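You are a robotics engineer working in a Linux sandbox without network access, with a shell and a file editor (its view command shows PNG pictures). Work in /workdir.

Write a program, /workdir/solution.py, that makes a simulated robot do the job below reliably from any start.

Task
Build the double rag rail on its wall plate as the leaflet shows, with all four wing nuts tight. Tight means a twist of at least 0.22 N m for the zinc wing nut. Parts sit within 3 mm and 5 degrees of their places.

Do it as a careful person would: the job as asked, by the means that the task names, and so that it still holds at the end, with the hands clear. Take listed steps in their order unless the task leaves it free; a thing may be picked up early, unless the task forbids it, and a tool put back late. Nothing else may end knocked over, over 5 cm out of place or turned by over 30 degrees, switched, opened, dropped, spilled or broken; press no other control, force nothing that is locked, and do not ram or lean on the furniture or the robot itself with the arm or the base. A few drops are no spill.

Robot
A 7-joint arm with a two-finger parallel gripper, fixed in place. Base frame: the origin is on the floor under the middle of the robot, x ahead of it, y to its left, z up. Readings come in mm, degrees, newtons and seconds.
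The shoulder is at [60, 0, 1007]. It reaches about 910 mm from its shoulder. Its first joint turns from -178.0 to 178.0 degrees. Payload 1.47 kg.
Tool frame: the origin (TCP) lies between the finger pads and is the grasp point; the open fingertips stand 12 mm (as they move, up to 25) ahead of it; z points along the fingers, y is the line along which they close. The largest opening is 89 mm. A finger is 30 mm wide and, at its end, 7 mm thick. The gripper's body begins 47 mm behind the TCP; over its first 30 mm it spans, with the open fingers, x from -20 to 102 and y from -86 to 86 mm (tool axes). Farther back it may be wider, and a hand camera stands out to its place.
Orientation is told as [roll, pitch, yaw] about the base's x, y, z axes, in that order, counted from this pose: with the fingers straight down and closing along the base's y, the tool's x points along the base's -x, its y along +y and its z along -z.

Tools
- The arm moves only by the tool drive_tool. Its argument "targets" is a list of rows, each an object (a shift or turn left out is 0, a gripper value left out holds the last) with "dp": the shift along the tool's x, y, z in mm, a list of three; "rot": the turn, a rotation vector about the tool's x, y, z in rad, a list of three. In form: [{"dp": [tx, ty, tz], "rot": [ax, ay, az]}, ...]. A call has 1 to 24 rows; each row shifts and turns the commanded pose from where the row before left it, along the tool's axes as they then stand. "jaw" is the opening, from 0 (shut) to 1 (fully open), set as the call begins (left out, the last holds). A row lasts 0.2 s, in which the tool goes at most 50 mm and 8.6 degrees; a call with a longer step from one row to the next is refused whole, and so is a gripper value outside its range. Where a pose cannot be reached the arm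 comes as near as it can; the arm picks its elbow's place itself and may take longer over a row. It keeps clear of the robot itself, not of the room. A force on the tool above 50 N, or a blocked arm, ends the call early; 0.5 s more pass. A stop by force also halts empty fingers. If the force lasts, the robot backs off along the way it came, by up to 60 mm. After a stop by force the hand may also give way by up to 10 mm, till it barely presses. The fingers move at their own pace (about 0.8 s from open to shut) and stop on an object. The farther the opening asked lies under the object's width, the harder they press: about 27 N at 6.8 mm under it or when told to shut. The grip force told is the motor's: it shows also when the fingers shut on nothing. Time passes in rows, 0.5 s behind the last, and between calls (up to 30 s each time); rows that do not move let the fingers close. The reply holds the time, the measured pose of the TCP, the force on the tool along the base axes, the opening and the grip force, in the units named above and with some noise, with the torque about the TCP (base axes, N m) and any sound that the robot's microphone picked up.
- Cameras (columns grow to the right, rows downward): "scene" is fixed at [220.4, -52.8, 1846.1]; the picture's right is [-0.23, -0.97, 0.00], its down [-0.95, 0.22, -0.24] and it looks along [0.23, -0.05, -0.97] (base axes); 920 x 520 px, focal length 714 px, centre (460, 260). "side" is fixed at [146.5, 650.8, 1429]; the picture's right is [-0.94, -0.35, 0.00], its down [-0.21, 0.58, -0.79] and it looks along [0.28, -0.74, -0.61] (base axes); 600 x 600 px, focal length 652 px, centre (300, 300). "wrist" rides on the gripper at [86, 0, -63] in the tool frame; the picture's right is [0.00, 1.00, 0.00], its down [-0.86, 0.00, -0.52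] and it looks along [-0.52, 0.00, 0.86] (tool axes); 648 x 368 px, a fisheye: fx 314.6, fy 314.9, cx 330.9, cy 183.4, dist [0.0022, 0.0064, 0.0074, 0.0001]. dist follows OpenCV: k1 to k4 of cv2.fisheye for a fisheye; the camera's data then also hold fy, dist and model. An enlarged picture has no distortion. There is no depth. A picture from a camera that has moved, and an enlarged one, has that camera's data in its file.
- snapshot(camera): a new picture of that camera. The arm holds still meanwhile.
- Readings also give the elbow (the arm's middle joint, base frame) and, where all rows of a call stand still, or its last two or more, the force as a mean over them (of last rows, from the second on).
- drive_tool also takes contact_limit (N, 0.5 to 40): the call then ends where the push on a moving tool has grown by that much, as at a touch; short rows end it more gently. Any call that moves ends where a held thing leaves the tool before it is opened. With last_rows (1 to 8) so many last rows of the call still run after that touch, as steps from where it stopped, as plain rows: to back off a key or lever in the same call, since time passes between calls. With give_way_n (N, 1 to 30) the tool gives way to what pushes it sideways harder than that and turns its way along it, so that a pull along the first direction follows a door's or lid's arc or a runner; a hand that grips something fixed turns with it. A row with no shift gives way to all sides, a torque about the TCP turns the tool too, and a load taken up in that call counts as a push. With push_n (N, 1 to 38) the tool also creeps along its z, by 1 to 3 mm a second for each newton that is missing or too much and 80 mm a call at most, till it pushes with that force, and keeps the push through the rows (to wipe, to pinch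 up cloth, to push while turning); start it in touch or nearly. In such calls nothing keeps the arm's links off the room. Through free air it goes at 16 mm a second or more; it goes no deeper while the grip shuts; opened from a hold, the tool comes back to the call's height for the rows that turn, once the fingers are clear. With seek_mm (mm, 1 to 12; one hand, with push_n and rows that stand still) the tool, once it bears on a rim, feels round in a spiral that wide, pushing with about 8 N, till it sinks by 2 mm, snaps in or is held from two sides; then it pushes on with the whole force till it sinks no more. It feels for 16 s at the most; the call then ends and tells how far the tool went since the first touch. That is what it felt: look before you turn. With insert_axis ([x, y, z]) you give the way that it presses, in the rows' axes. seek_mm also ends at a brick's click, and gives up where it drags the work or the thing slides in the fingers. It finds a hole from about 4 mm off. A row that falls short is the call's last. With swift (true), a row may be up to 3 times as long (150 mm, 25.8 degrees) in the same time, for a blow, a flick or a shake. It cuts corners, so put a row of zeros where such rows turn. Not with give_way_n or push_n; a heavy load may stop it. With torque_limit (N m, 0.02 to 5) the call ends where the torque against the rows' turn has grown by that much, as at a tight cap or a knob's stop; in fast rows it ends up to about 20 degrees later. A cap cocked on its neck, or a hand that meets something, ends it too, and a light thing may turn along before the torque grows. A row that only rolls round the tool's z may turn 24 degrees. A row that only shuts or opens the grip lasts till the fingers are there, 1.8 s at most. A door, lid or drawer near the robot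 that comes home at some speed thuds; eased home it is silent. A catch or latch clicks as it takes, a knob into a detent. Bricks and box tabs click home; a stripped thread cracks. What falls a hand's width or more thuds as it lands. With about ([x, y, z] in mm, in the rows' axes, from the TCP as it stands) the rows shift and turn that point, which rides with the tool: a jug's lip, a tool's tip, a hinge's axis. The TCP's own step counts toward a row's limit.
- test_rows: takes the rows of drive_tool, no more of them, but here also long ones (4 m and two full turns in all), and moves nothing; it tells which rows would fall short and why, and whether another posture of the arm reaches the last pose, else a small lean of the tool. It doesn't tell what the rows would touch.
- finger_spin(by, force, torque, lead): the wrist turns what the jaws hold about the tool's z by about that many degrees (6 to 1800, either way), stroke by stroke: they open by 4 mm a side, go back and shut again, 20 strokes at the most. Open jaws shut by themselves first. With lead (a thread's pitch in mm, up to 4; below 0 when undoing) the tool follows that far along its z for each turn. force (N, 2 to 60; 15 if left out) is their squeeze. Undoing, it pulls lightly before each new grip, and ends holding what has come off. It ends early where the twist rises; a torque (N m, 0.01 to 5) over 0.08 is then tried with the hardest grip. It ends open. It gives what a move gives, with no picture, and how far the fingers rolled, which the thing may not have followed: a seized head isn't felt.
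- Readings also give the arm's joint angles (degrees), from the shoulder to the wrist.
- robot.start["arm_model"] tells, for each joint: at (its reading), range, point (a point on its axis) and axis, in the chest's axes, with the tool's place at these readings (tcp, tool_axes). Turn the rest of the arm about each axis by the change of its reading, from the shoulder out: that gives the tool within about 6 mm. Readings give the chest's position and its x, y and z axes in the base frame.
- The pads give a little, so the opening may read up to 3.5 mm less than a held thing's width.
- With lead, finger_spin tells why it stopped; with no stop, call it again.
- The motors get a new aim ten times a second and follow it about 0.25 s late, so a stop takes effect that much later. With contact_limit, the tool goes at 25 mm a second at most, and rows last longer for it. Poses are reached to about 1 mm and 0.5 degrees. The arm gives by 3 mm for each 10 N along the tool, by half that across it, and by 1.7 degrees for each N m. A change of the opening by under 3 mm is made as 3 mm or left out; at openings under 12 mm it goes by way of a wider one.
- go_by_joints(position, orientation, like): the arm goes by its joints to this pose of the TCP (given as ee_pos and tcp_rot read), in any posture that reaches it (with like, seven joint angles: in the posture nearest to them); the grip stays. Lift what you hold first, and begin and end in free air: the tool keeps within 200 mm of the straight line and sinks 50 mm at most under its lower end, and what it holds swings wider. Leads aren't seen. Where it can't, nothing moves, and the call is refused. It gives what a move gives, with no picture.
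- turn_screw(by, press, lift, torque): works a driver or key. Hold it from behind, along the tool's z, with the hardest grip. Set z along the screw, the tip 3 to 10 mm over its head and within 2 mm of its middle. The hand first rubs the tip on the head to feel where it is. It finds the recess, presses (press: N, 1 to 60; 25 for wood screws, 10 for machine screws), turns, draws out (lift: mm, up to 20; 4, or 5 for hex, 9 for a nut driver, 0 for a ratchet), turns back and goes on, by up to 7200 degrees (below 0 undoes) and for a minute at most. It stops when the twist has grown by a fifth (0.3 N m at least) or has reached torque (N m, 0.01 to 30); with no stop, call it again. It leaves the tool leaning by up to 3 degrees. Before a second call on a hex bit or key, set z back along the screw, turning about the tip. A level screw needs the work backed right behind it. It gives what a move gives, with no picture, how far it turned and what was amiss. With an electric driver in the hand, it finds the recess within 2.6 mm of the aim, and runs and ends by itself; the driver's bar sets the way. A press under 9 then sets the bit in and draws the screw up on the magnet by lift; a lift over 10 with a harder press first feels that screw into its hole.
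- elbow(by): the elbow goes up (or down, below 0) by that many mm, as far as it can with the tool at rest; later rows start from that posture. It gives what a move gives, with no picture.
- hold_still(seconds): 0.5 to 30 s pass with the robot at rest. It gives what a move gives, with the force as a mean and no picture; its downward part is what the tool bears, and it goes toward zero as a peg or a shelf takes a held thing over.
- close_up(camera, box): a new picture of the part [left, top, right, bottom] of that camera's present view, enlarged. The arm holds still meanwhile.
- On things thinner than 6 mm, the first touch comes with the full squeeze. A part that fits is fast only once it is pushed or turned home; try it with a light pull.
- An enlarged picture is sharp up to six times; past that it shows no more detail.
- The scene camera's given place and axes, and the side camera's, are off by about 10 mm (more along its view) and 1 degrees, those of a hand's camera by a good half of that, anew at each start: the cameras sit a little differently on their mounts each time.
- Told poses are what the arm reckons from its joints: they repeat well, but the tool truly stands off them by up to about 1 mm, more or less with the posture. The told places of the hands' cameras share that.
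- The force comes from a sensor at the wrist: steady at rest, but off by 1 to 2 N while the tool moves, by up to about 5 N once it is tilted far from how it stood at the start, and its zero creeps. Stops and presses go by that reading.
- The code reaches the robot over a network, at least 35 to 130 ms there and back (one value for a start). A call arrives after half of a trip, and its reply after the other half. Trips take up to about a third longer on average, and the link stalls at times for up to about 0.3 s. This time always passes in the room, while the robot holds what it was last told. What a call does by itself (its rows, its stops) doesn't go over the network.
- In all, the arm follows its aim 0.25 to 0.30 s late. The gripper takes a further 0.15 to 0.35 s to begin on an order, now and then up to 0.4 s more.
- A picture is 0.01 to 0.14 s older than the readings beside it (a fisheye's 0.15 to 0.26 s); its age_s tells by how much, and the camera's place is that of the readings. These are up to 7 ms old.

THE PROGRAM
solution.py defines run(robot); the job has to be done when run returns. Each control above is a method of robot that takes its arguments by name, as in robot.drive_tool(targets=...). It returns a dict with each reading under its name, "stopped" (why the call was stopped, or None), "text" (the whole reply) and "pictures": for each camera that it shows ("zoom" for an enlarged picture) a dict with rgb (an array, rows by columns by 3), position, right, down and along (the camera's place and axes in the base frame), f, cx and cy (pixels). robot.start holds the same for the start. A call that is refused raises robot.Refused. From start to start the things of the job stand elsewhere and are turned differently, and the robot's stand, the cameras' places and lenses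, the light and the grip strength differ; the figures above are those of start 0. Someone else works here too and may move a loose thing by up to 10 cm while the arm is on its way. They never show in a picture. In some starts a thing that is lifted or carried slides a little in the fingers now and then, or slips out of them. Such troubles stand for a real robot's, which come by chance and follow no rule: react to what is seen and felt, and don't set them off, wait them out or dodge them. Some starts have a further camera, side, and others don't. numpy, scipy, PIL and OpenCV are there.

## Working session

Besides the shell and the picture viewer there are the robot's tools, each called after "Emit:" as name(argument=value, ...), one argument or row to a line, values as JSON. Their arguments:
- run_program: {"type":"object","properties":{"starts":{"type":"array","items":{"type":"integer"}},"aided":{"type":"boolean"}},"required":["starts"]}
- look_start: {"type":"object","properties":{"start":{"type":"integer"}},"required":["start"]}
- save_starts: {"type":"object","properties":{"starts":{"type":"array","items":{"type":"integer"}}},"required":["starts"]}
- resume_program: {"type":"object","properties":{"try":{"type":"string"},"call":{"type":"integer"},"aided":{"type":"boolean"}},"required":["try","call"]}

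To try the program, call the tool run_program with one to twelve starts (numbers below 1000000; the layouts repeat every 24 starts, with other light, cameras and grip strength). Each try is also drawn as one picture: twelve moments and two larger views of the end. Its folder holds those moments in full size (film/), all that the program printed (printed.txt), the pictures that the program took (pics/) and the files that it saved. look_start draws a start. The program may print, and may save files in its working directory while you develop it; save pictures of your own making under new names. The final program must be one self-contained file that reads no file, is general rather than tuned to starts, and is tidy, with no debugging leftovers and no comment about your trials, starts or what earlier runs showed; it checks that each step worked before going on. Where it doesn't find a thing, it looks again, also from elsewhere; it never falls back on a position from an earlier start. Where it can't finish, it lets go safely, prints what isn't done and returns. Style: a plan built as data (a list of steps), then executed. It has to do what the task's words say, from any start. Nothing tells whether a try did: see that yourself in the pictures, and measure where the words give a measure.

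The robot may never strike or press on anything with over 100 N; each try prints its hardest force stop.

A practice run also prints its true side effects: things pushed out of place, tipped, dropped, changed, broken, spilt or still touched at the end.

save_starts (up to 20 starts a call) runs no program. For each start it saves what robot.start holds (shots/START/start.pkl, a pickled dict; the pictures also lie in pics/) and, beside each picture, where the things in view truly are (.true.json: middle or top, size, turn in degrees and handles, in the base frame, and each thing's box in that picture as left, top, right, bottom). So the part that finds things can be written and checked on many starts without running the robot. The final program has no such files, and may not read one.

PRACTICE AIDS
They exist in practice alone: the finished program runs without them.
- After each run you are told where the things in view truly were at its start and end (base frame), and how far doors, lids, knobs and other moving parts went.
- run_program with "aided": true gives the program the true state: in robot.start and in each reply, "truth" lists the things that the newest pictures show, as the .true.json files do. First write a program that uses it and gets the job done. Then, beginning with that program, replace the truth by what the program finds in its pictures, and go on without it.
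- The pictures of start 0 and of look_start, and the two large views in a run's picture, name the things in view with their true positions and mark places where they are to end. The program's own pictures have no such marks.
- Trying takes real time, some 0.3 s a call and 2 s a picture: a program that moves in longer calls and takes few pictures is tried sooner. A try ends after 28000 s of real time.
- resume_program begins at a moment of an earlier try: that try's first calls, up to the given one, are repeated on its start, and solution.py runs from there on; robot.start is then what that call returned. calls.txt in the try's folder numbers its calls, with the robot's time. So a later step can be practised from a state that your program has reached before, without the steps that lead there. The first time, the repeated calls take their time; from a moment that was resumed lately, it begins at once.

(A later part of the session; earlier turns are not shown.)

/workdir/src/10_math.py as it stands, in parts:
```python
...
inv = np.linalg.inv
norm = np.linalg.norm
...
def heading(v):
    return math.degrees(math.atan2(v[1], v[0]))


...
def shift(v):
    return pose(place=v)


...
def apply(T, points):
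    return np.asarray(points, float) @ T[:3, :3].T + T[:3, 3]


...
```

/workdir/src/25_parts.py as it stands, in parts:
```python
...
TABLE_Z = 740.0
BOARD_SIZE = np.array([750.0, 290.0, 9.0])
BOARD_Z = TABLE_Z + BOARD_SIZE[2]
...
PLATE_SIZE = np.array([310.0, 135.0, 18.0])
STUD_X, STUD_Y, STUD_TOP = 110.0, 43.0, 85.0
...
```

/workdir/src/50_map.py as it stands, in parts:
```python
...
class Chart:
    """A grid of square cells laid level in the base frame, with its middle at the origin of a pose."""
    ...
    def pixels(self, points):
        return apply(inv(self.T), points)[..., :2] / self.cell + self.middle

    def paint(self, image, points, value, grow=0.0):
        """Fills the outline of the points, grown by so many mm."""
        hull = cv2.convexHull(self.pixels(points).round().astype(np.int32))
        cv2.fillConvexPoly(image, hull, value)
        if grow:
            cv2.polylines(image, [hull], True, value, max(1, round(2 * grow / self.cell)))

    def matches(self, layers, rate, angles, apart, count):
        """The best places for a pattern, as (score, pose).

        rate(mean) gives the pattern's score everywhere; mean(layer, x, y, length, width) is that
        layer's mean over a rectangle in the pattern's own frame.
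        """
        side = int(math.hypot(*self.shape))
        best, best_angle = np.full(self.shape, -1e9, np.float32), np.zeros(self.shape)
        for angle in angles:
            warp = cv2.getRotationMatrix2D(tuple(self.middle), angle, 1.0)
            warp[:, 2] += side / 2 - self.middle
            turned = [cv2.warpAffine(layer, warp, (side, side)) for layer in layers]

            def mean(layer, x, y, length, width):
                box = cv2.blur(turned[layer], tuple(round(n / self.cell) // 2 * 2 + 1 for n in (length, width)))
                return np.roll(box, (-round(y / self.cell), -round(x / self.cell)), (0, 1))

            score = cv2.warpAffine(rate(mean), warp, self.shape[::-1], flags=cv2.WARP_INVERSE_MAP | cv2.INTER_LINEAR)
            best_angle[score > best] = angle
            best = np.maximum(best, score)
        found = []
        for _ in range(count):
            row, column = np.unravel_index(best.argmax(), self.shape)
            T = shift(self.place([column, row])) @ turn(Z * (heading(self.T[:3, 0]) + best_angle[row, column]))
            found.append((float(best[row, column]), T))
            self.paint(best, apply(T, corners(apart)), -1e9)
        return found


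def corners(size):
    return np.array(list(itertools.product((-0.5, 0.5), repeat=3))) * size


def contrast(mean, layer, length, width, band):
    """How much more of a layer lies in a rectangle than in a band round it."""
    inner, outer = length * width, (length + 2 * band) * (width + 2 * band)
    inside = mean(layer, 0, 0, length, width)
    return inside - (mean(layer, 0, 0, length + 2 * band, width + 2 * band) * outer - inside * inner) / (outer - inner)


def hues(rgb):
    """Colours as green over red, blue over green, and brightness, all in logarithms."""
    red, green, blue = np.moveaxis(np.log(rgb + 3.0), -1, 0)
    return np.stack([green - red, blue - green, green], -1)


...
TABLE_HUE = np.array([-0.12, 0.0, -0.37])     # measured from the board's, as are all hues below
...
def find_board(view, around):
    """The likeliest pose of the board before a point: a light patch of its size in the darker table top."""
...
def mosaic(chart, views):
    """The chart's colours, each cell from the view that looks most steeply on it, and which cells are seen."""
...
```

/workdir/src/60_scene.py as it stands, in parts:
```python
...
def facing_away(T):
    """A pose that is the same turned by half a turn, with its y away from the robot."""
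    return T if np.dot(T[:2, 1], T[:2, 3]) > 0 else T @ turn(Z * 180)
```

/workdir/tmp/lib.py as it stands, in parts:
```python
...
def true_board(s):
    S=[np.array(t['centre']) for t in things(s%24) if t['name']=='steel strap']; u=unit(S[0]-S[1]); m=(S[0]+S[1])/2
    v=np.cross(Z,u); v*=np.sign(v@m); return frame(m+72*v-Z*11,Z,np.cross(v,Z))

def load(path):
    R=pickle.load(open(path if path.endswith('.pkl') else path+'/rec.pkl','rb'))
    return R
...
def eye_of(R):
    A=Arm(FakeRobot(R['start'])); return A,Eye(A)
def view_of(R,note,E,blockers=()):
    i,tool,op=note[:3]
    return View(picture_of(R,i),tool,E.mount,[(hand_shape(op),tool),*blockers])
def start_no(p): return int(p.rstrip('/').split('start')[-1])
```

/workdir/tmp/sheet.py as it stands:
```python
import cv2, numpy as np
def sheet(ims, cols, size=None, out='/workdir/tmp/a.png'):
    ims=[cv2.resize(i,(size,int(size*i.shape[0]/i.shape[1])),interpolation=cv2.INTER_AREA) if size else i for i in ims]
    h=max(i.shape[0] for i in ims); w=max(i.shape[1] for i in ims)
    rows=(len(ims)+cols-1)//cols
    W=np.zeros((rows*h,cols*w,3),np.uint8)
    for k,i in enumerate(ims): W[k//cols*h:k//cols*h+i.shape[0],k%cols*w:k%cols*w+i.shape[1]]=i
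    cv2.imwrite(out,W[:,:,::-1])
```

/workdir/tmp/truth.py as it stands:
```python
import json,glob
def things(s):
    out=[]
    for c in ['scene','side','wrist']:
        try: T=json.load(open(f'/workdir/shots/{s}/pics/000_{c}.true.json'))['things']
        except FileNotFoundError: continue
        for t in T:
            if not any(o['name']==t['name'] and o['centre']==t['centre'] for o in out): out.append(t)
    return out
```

View /workdir/tmp/a.png

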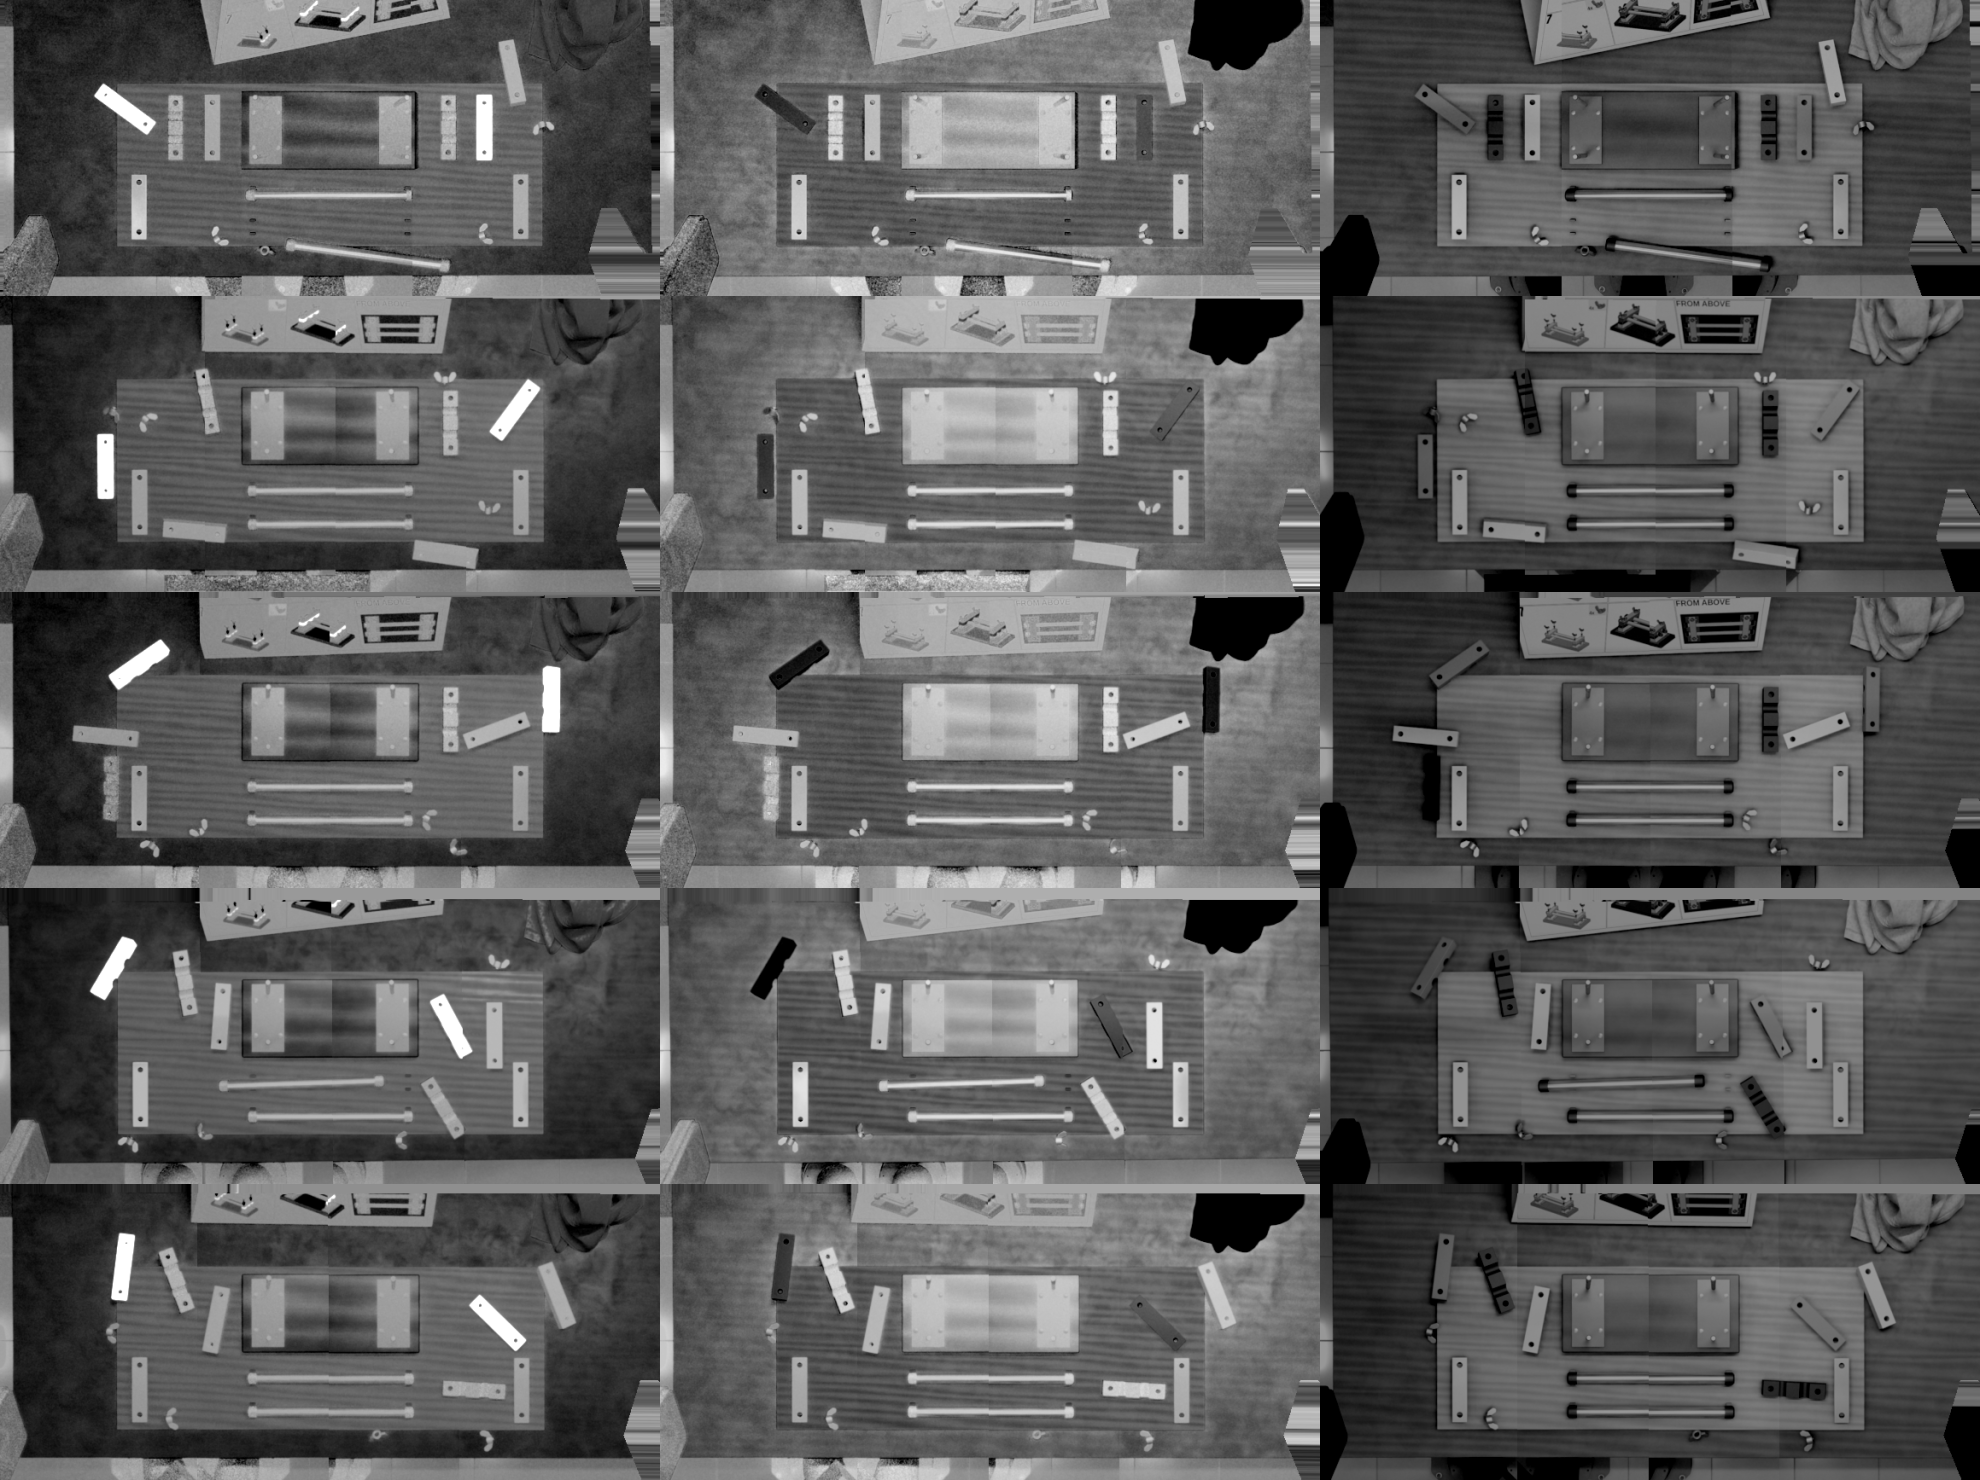

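```bash
cd /workdir; cat >> src/50_map.py <<'EOF'
def ramp(values, low, high):
    return np.clip((values - low) / (high - low), 0, 1).astype(np.float32)


def disc(diameter):
    return cv2.getStructuringElement(cv2.MORPH_ELLIPSE, (round(diameter) // 2 * 2 + 1,) * 2)


class Survey:
    """The board and the table round it, sorted by colour."""

    def __init__(self, views, board):
        self.chart = chart = Chart(board @ shift([0, 30, 5]), (1200, 560), 1.5)
        rgb, seen = mosaic(chart, views)
        beyond = (np.abs(apply(inv(board), chart.points))[..., :2] - BOARD_SIZE[:2] / 2).max(-1)
        hue = hues(rgb)
        hue -= np.median(hue[seen & (beyond < -10)], 0)
        table = np.median(hue[seen & (beyond > 10) & (beyond < 45)], 0)
        self.green = ramp(hue[..., 0], 0.28, 0.4) * seen
        self.grey = ramp(hue[..., 0] - np.where(beyond < 3, 0, table[0]), 0.035, 0.1) * seen * (1 - self.green)
        self.dark = ramp(hue[..., 2], -0.15, -0.55)
        self.cloth = (hue[..., 1] < -0.4) & (hue[..., 0] < 0.15)
        foreign = ((self.grey + self.green > 0.7) | self.cloth | ~seen) & (beyond > 12)
        foreign = cv2.morphologyEx(foreign.astype(np.uint8), cv2.MORPH_CLOSE, disc(7))
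        self.bulky = cv2.dilate(cv2.morphologyEx(foreign, cv2.MORPH_OPEN, disc(40)), disc(13)) & foreign
        self.unseen = ~seen
        for layer in (self.green, self.grey):
            layer[cv2.dilate(self.bulky, disc(5)) > 0] = 0

    def clutter(self):
        """The height to keep above: big things behind the board are taken to rise steeply from their rims."""
        behind = apply(inv(self.chart.T), self.chart.points)[..., 1] > 100
        cloth = cv2.dilate(self.cloth.astype(np.uint8), disc(9)) > 0
        rise = [np.minimum(2.2 * self.chart.cell * cv2.distanceTransform(self.bulky * mask, cv2.DIST_L2, 5), top)
                for mask, top in ((behind, 80), (behind & ~cloth, 270))]
        return TABLE_Z + np.maximum(*rise)

    def plate(self):
        def rate(mean):
            feet = [mean(0, x, 0, 50, 110) for x in (-STUD_X, STUD_X)]
            return np.minimum(*feet) - mean(0, 0, 0, 150, 110) + contrast(mean, 1, *PLATE_SIZE[:2], 10)

        _, T = self.chart.matches([self.grey, self.dark], rate, np.arange(0, 180, 2.0), (0, 0, 0), 1)[0]
        return shift(Z * (BOARD_Z - T[2, 3])) @ T

    def strike(self, points, views):
        """Leaves a thing that is accounted for out of all further searches."""
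        eye = min((view.camera[:3, 3] for view in views), key=lambda place: norm(place - points.mean(0)))
        cast = eye + (points - eye) * ((self.chart.T[2, 3] - eye[2]) / (points[:, 2:] - eye[2]))
        for layer in (self.green, self.grey):
            self.chart.paint(layer, np.vstack([points, cast]), 0.0, 2.5)

    def spots(self, colour, count):
        """Where things of this colour seem to lie, as level poses."""
        def block(mean):
            return contrast(mean, 0, 112, 24, 9)

        def bar(mean):
            caps = np.minimum(mean(1, -137, 0, 12, 14), mean(1, 137, 0, 12, 14))
            return contrast(mean, 0, 290, 9, 12) * (0.5 + 0.5 * caps)

        def small(mean):
            return 2 * contrast(mean, 0, 36, 18, 8)

        layers, rate, step, apart, least = {
            "green": ([self.green], block, 5, (150, 36, 0), 0.3),
            "black": ([self.grey * self.dark], block, 5, (150, 36, 0), 0.3),
            "pale": ([self.grey * (1 - self.dark)], block, 5, (150, 36, 0), 0.3),
            "capped": ([self.grey, self.dark], bar, 1.5, (400, 30, 0), 0.25),
            "small": ([self.grey], small, 30, (56, 40, 0), 0.12)}[colour]
        return [T for score, T in self.chart.matches(layers, rate, np.arange(0, 180, step), apart, count)
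                if score > least]


EOF
cd tmp; cat > t_s.py <<'EOF'
from lib import *
out=pickle.load(open('mos.pkl','rb')); ims=[]
CO={'spacer block':'pale','steel strap':'pale','lower saddle':'black','upper clamp':'green','rail bar':'capped','zinc wing nut':'small'}
for p in sorted(glob.glob('../runs/00[78]_*')):
    s=start_no(p)
    if s not in out: continue
    R=load(p); A,E=eye_of(R); _,B=find_board(view_of(R,R['notes'][0],E),A.shoulder); B=facing_away(B)
    V=[view_of(R,n,E) for n in R['notes'] if n[3]=='survey']; t=time.time()
    P0=facing_away(Survey(V,B).plate()); P=out[s][3]; d=inv(P)@P0
    E.mount=out[s][2]; V=[view_of(R,n,E) for n in R['notes'] if n[3]=='survey']
    S=Survey(V,true_board(s)); txt=[]
    for x in (-STUD_X,STUD_X): S.strike(apply(P@shift([x,0,52]),corners((56,116,66))),V)
    im=np.dstack([S.grey*255,S.green*255,(S.clutter()-740)*.8+S.bulky*40]).astype(np.uint8)
    for col,n,size in (('green',3,(112,26,20)),('capped',3,(292,22,22)),('black',3,(112,26,20)),('pale',5,(112,26,20)),('small',7,(38,38,20))):
        F=S.spots(col,n); TT=[np.array(t['centre']) for t in things(s%24) if CO.get(t['name'])==col]
        errs=[round(min(norm((T[:3,3]-c)[:2]) for c in TT)) for T in F]; txt.append(f'{col}{errs}')
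        for T,e in zip(F,errs):
            if e<10: S.strike(apply(T,corners(size)),V)
            cv2.polylines(im,[cv2.convexHull(S.chart.pixels(apply(T,corners(size))).astype(np.int32))],True,(255,255,255))
    print(s,'plate',d[:2,3].round(),round(heading(d[:3,0])),*txt,round(time.time()-t,1)); ims.append(im[::-1])
sheet(ims,3,660)
EOF
python3 t_s.py
```

```text
10 plate [ 0. -6.] 1 green[4, 2] capped[2, 325] black[3, 4, 178] pale[0, 2, 3, 5, 346] small[266, 258, 3, 282, 1, 2, 261] 5.7
3 plate [-3. -2.] 0 green[1, 2] capped[2, 3] black[1, 1] pale[2, 2, 4, 3, 186] small[399, 291, 1, 0, 2, 265, 312] 5.7
24 plate [-2. -4.] 0 green[1, 0] capped[1, 3] black[1, 1] pale[2, 2, 3, 1, 312] small[363, 342, 335, 2, 302, 2, 5] 5.8
25 plate [ -3. -12.] 0 green[3, 1] capped[2, 3, 259] black[1, 4] pale[2, 0, 3, 3, 221] small[335, 290, 339, 353, 323, 1, 305] 6.1
26 plate [0. 5.] 0 green[2, 1] capped[1, 1, 259] black[2, 2] pale[1, 0, 4, 5, 411] small[228, 168, 5, 209, 100, 128, 69] 5.6
28 plate [-1. -8.] -2 green[1, 2] capped[1, 1, 253] black[3, 2] pale[0, 3, 0, 3, 313] small[326, 353, 3, 306, 2, 315, 319] 5.6
30 plate [-0. -5.] -2 green[1, 2] capped[1, 1, 287] black[0, 1] pale[0, 1, 14, 364, 251] small[4, 400, 382, 401, 3, 388, 337] 5.8
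31 plate [-7. -5.] -1 green[1, 1] capped[3, 1, 262] black[2, 1] pale[2, 2, 3, 2, 250] small[246, 76, 185, 212, 2, 247, 151] 5.6
35 plate [ 8. -9.] -2 green[1, 3] capped[1, 2, 310] black[4, 5] pale[3, 2, 2, 3, 272] small[3, 184, 262, 210, 317, 359, 1] 5.7
39 plate [-9. -2.] 0 green[1, 4] capped[4, 3, 278] black[3, 6] pale[2, 1, 3, 264, 4] small[381, 285, 383, 1, 2, 404, 387] 6.1
42 plate [-8.  7.] 1 green[2, 1] capped[2, 3] black[1, 2] pale[2, 1, 2, 3, 314] small[155, 1, 243, 2, 164, 320, 267] 6.1
45 plate [ -8. -12.] -2 green[3, 2] capped[3, 1, 317] black[0, 2] pale[2, 1, 2, 342, 5] small[166, 121, 132, 1, 1, 5, 117] 5.8
```

View /workdir/tmp/a.png

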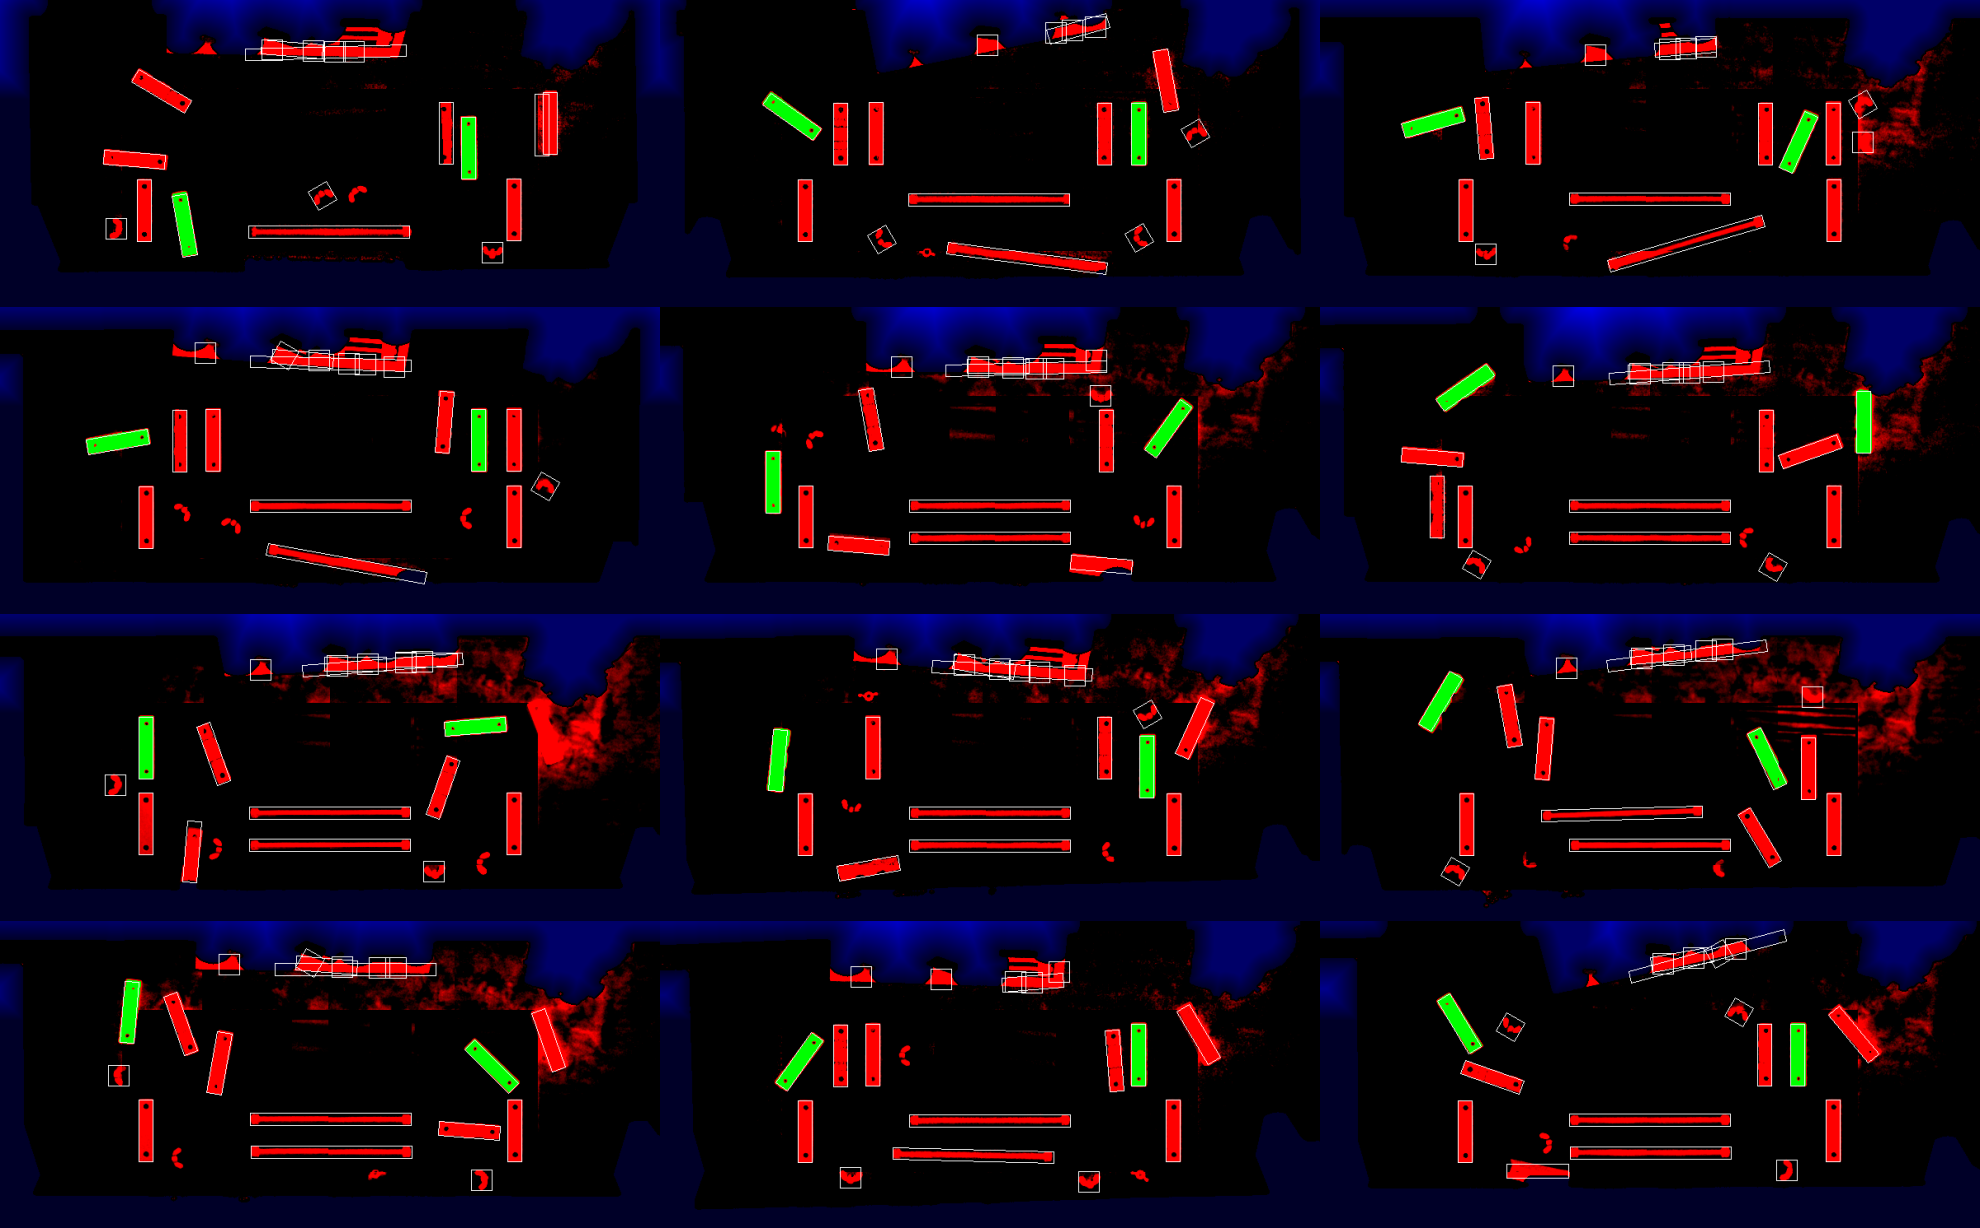

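```bash
cd /workdir; python3 - <<'EOF'
s=open('src/50_map.py').read()
a=s.index("    def __init__(self, views, board):"); b=s.index("    def plate(self):")
s=s[:a]+'''    def __init__(self, views, board):
        self.chart = chart = Chart(board @ shift([0, 30, 5]), (1200, 560), 1.5)
        rgb, seen = mosaic(chart, views)
        local = apply(inv(board), chart.points)[..., :2]
        beyond = (np.abs(local) - BOARD_SIZE[:2] / 2).max(-1)
        hue = hues(rgb)
        hue -= np.median(hue[seen & (beyond < -10)], 0)
        tint = (hue[..., 0] - TABLE_HUE[0] * (beyond > 3)).astype(np.float32)
        self.green = ramp(hue[..., 0], 0.28, 0.4)
        self.dark = ramp(hue[..., 2], -0.15, -0.55)
        self.cloth = (hue[..., 1] < -0.4) & (hue[..., 0] < 0.15) & seen
        self.bulky = self.big_patches(((tint > 0.15) | self.cloth | ~seen) & (local[..., 1] > 0) & (beyond > 8))
        self.bulky &= local[..., 1] > BOARD_SIZE[1] / 2
        self.table_edge = self.near_edge(1 - ramp(tint, 0.05, 0.12))
        free = seen & (cv2.dilate(self.bulky, disc(5)) == 0) & (apply(inv(self.table_edge), chart.points)[..., 1] > 1)
        tint *= free
        sheen = cv2.morphologyEx(cv2.blur(tint, (5, 5)), cv2.MORPH_OPEN, disc(41))
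        self.green *= free
        self.grey = ramp(tint - np.maximum(cv2.blur(sheen, (9, 9)), 0), 0.04, 0.1) * (1 - self.green)

    @staticmethod
    def big_patches(mask):
        """The parts of a mask that are wider than any part of the kit, with their small holes filled."""
        _, labels, stats, _ = cv2.connectedComponentsWithStats((~mask).astype(np.uint8), connectivity=4)
        filled = (mask | (stats[labels, cv2.CC_STAT_AREA] < 9000)).astype(np.uint8)
        return cv2.dilate(cv2.morphologyEx(filled, cv2.MORPH_OPEN, disc(36)), disc(11)) & filled

    def near_edge(self, wood):
        def rate(mean):
            return mean(0, 0, 12, 900, 21) - mean(0, 0, -12, 900, 21)

        wood[apply(inv(self.chart.T), self.chart.points)[..., 1] > -150] = 1
        return self.chart.matches([wood], rate, np.arange(-6, 6.1, 0.5), (0, 0, 0), 1)[0][1]

    def clutter(self):
        """The height to keep above: big things behind the board are taken to rise steeply from their rims."""
        cloth = cv2.dilate(self.cloth.astype(np.uint8), disc(9)) > 0
        rise = [np.minimum(2.2 * self.chart.cell * cv2.distanceTransform(mask, cv2.DIST_L2, 5), top)
                for mask, top in ((self.bulky, 80), (self.bulky & ~cloth, 270))]
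        return TABLE_Z + np.maximum(*rise)

'''+s[b:]
s=s.replace("turned = [cv2.warpAffine(layer, warp, (side, side)) for layer in layers]","turned = [cv2.warpAffine(layer, warp, (side, side), borderMode=border) for layer in layers]")
s=s.replace("def matches(self, layers, rate, angles, apart, count):","def matches(self, layers, rate, angles, apart, count, border=cv2.BORDER_CONSTANT):")
s=s.replace("np.arange(-6, 6.1, 0.5), (0, 0, 0), 1)","np.arange(-6, 6.1, 0.5), (0, 0, 0), 1, cv2.BORDER_REPLICATE)")
open('src/50_map.py','w').write(s)
EOF
cd tmp; sed -i 's/    print(s,.plate./    e=inv(true_board(s))@S.table_edge; print(s,"edge",e[:2,3].round(),round(heading(e[:3,0]),1),'"'plate'"'/' t_s.py; python3 t_s.py
```

```text
10 edge [   2. -183.] 0.5 plate [277.  -8.] -1 green[4, 2] capped[2, 1] black[3, 4] pale[0, 3, 2, 5] small[3, 2, 0, 1, 202, 390, 350] 5.3
3 edge [ -29. -195.] 0.0 plate [-2. -2.] 0 green[1, 2] capped[2, 4, 564] black[1, 3] pale[2, 2, 4, 3, 279] small[444, 367, 396, 410, 424, 370, 374] 5.4
24 edge [   5. -194.] 0.0 plate [-2. -4.] 0 green[1, 0] capped[1, 3] black[1, 1] pale[2, 2, 1, 3, 58] small[3, 1, 2, 300, 59, 112, 396] 6.1
25 edge [  13. -192.] 0.0 plate [  0. -21.] 4 green[3, 1] capped[2, 5] black[1, 4] pale[2, 0, 3, 3, 243] small[1, 320, 312, 0, 1, 2, 313] 6.2
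26 edge [ -64. -192.] 0.0 plate [0. 5.] 0 green[2, 1] capped[1, 1] black[2, 2] pale[1, 0, 4, 4] small[5, 0, 282, 228, 1, 257, 275] 6.2
28 edge [ -65. -192.] -0.0 plate [ -2. -13.] 2 green[1, 2] capped[1, 1, 391] black[3, 2] pale[0, 3, 0, 3] small[3, 2, 1, 424, 1, 288, 375] 6.0
30 edge [ -59. -192.] -0.0 plate [-0. -6.] 2 green[1, 2] capped[1, 1] black[0, 1] pale[0, 3, 1, 4, 109] small[6, 3, 3, 1, 341, 383, 231] 6.5
31 edge [ 598. -180.] -0.5 plate [-8. -8.] -1 green[1, 1] capped[2, 1] black[2, 1] pale[2, 2, 3, 2] small[2, 312, 3, 203, 1, 1, 205] 6.7
35 edge [   4. -191.] 0.5 plate [  8. -11.] 2 green[1, 3] capped[1, 2] black[4, 5] pale[2, 3, 2, 3, 248] small[3, 2, 0, 127, 286, 371, 179] 6.8
39 edge [  65. -192.] -0.0 plate [-462. -115.] -2 green[1, 4] capped[4, 3] black[3, 6] pale[2, 1, 3, 6] small[1, 2, 1, 5, 360, 403, 192] 6.9
42 edge [   2. -203.] 1.5 plate [-8.  7.] 1 green[2, 1] capped[2, 3] black[1, 2] pale[2, 1, 2, 3] small[1, 3, 1, 2, 351, 413, 315] 7.1
45 edge [ 598. -177.] -0.5 plate [ -8. -12.] 0 green[3, 2] capped[3, 1] black[0, 2] pale[2, 1, 4, 4, 22] small[1, 1, 7, 408, 1, 228, 297] 8.2
```

View /workdir/tmp/a.png

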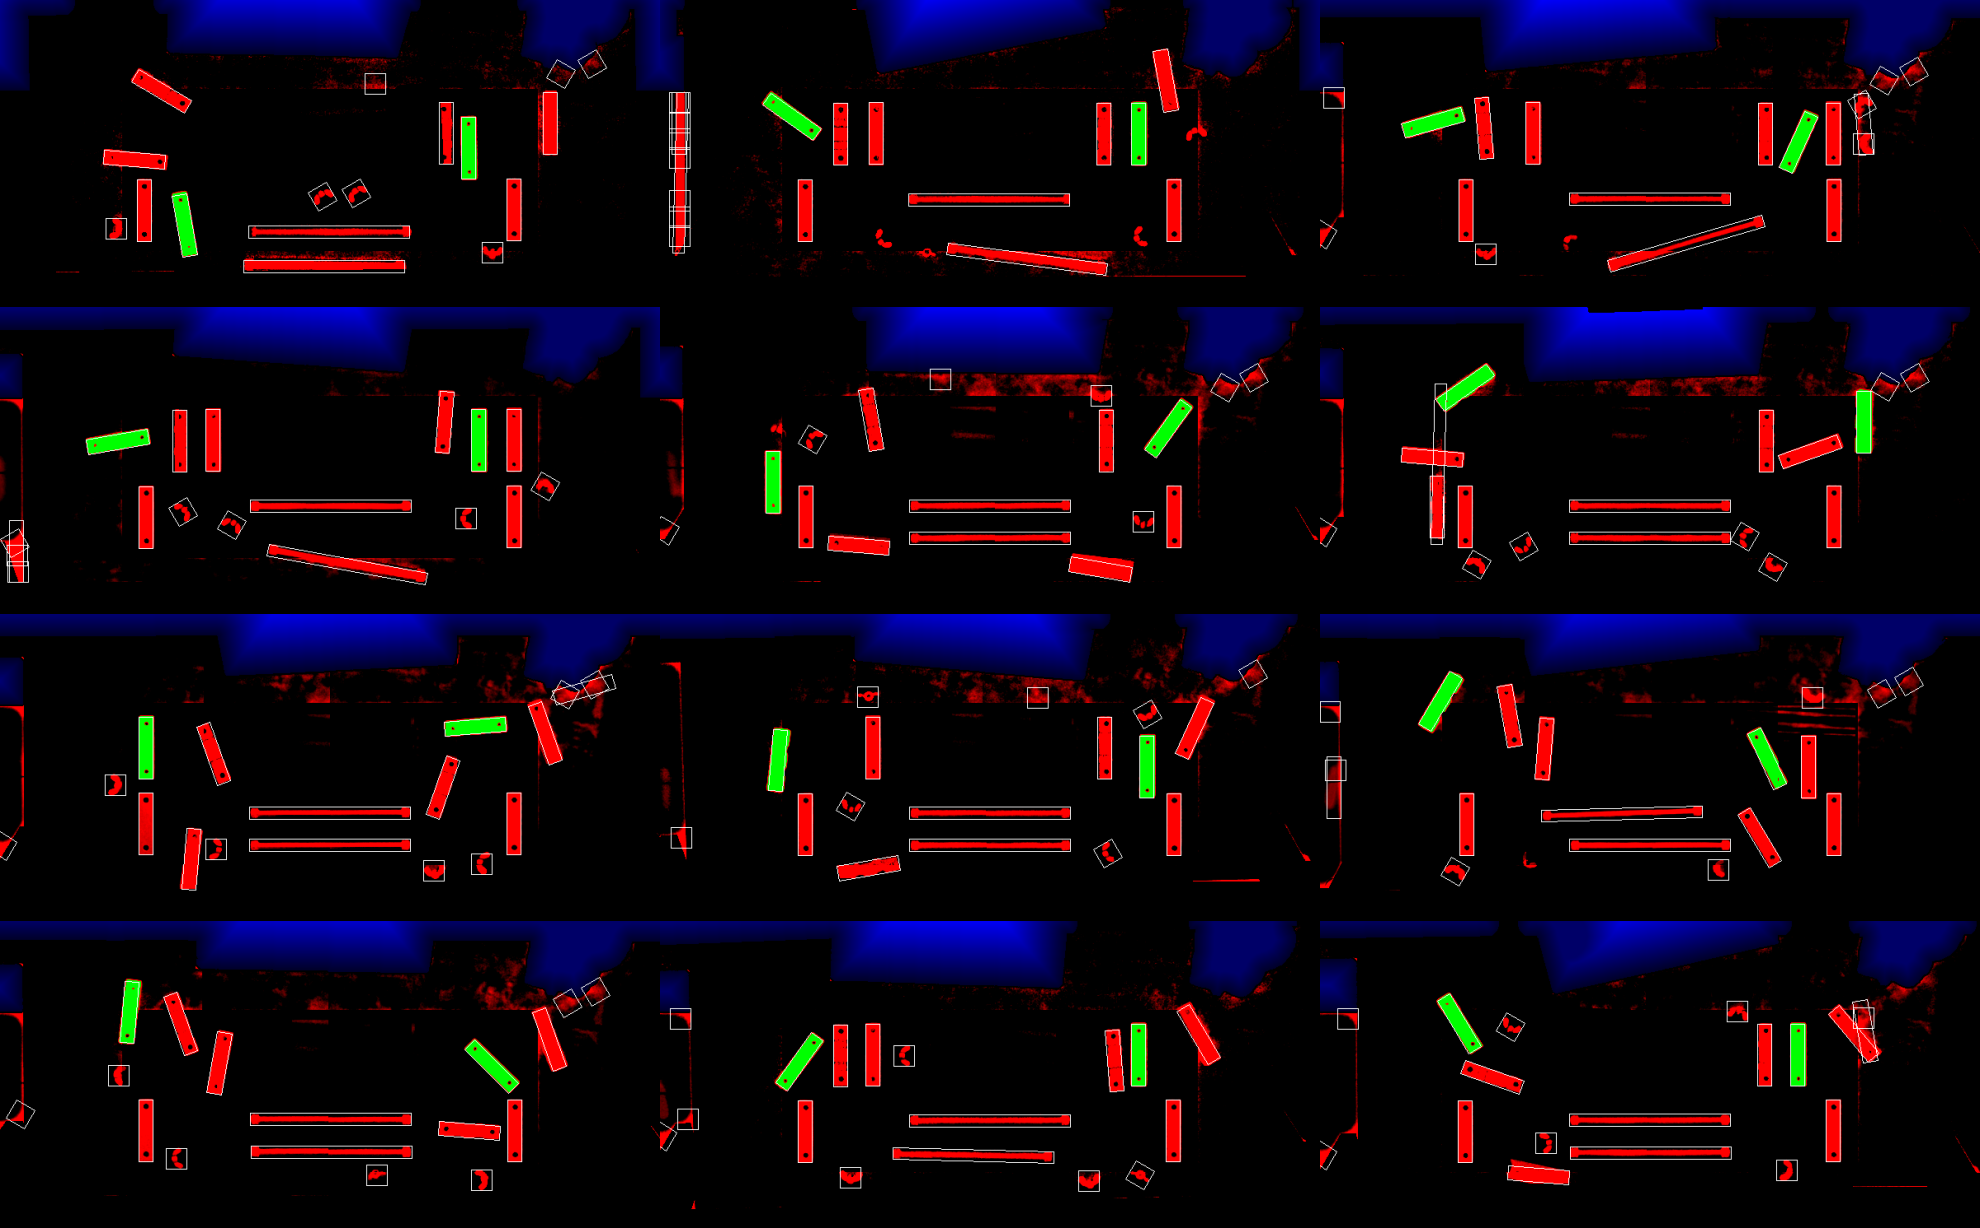

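```bash
cd /workdir; python3 - <<'EOF'
s=open('src/50_map.py').read()
a=s.index("        self.table_edge = "); b=s.index("    @staticmethod")
s=s[:a]+'''        self.steel = ramp(tint, 0.04, 0.1) * (1 - self.green)
        self.table_edge = self.near_edge(1 - ramp(tint, 0.05, 0.12))
        free = seen & (cv2.dilate(self.bulky, disc(7)) == 0) & (np.abs(local[..., 0]) < 540)
        free &= apply(inv(self.table_edge), chart.points)[..., 1] > 1
        sheen = cv2.morphologyEx(cv2.blur(tint * free, (5, 5)), cv2.MORPH_OPEN, disc(41))
        self.grey = ramp(tint - np.maximum(cv2.blur(sheen, (9, 9)), 0), 0.04, 0.1) * (1 - self.green) * free
        self.green *= free
        steps = cv2.morphologyEx(hue[..., 2].astype(np.float32), cv2.MORPH_GRADIENT, disc(3))
        self.busy = ramp(steps, 0.12, 0.35) * free * np.where(np.abs(beyond) < 4, 0.4, 1).astype(np.float32)

'''+s[b:]
s=s.replace('''        wood[apply(inv(self.chart.T), self.chart.points)[..., 1] > -150] = 1
        return self.chart.matches([wood], rate, np.arange(-6, 6.1, 0.5), (0, 0, 0), 1, cv2.BORDER_REPLICATE)[0][1]
''','''        local = apply(inv(self.chart.T), self.chart.points)
        wood[(local[..., 1] > -150) | (np.abs(local[..., 0]) > 450)] = 1
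        return self.chart.matches([wood], rate, np.arange(-6, 6.1, 0.5), (0, 0, 0), 1, cv2.BORDER_REPLICATE)[0][1]
''')
s=s.replace("self.chart.matches([self.grey, self.dark], rate, np.arange(0, 180, 2.0)","self.chart.matches([self.steel, self.dark], rate, np.arange(0, 180, 2.0)")
s=s.replace("for layer in (self.green, self.grey):\n            self.chart.paint","for layer in (self.green, self.grey, self.busy):\n            self.chart.paint")
s=s.replace('''            return 2 * contrast(mean, 0, 36, 18, 8)
''','''            grey, busy = (np.maximum(contrast(mean, layer, 36, 21, 8), 0) for layer in (0, 1))
            return np.sqrt(grey * busy)
''').replace('"small": ([self.grey], small, 30, (56, 40, 0), 0.12)','"small": ([self.grey, self.busy], small, 30, (56, 40, 0), 0.06)')
s=s.replace("        return [T for score, T in self.chart","        return [(score,T) for score, T in self.chart")
open('src/50_map.py','w').write(s)
s=open('tmp/t_s.py').read()
s=s.replace("F=S.spots(col,n);","F=S.spots(col,n); SC=[f[0] for f in F]; F=[f[1] for f in F];").replace("txt.append(f'{col}{errs}')","txt.append(col+' '+' '.join(f'{e}/{c*100:.0f}' for e,c in zip(errs,SC)))")
s=s.replace("    im=np.dstack","    S.strike(apply(P@shift([0,0,9]),corners((310,135,18))),V)\n    im=np.dstack")
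open('tmp/t_s.py','w').write(s)
EOF
cd tmp; python3 t_s.py
```

```text
10 edge [  -1. -183.] 0.5 plate [ 0. -6.] 1 green 4/87 2/84 capped 2/72 1/64 black 3/78 4/50 pale 0/83 3/83 2/82 5/79 small 1/47 3/47 1/45 2/43 33/10 116/7 261/7 6.2
3 edge [  -1. -195.] 0.0 plate [-3. -2.] 0 green 1/84 2/84 capped 2/76 4/56 black 1/81 3/68 pale 2/84 2/83 4/81 3/78 small 2/46 0/44 1/40 6/37 79/18 119/14 187/8 6.2
24 edge [   1. -194.] 0.0 plate [-2. -4.] 0 green 1/84 0/84 capped 1/74 3/65 black 1/86 1/71 pale 2/83 2/82 1/77 3/77 58/33 small 2/49 1/45 1/43 2/29 53/9 222/9 307/8 6.4
25 edge [  -1. -192.] 0.0 plate [ -3. -12.] 0 green 3/85 1/84 capped 2/79 5/66 black 1/79 4/75 pale 2/83 0/82 3/79 3/78 small 0/47 1/45 2/43 4/40 136/13 162/11 7.0
26 edge [  -1. -192.] 0.0 plate [0. 5.] 0 green 2/86 1/86 capped 1/81 1/79 black 2/76 2/74 pale 1/84 0/84 4/77 4/58 small 0/43 1/42 3/41 4/27 77/22 92/12 241/10 7.3
28 edge [  -1. -192.] -0.0 plate [-1. -8.] -2 green 1/82 2/82 capped 1/78 1/75 391/26 black 3/76 2/75 pale 0/85 3/84 0/83 3/79 small 4/47 2/42 1/41 1/41 357/10 382/8 244/8 7.0
30 edge [  -1. -192.] -0.0 plate [-0. -5.] -2 green 1/86 2/85 capped 1/72 1/71 black 0/80 1/74 pale 0/84 3/80 1/77 4/66 103/31 small 3/52 2/48 1/40 3/38 226/12 335/11 331/10 7.1
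31 edge [  -1. -187.] 1.5 plate [-7. -5.] -1 green 1/85 1/80 capped 2/76 1/75 black 4/79 1/68 pale 2/84 2/83 3/79 2/72 small 3/45 1/44 1/40 1/38 159/9 72/8 219/7 6.7
35 edge [  -1. -191.] 0.5 plate [ 8. -9.] -2 green 1/84 3/81 capped 1/79 2/74 black 4/84 5/78 pale 2/83 3/83 2/80 3/78 small 3/49 3/41 4/36 1/26 83/10 136/9 50/8 7.1
39 edge [  -1. -192.] -0.0 plate [-9. -2.] 0 green 1/87 4/82 capped 4/72 3/71 black 3/84 6/72 pale 2/84 1/82 3/80 6/67 small 1/44 2/43 1/39 6/35 263/19 188/10 241/10 6.8
42 edge [   1. -203.] 1.5 plate [-8.  7.] 1 green 2/86 1/85 capped 2/74 3/70 black 1/82 2/73 pale 2/83 1/83 2/81 3/69 small 2/53 2/51 1/42 3/41 231/15 355/6 6.9
45 edge [  -1. -177.] -0.0 plate [ -8. -12.] -2 green 3/85 2/82 capped 3/77 1/74 542/46 black 0/82 2/63 pale 2/84 1/83 4/66 6/58 22/37 small 1/44 1/41 2/41 2/37 289/18 307/18 334/17 6.9
```

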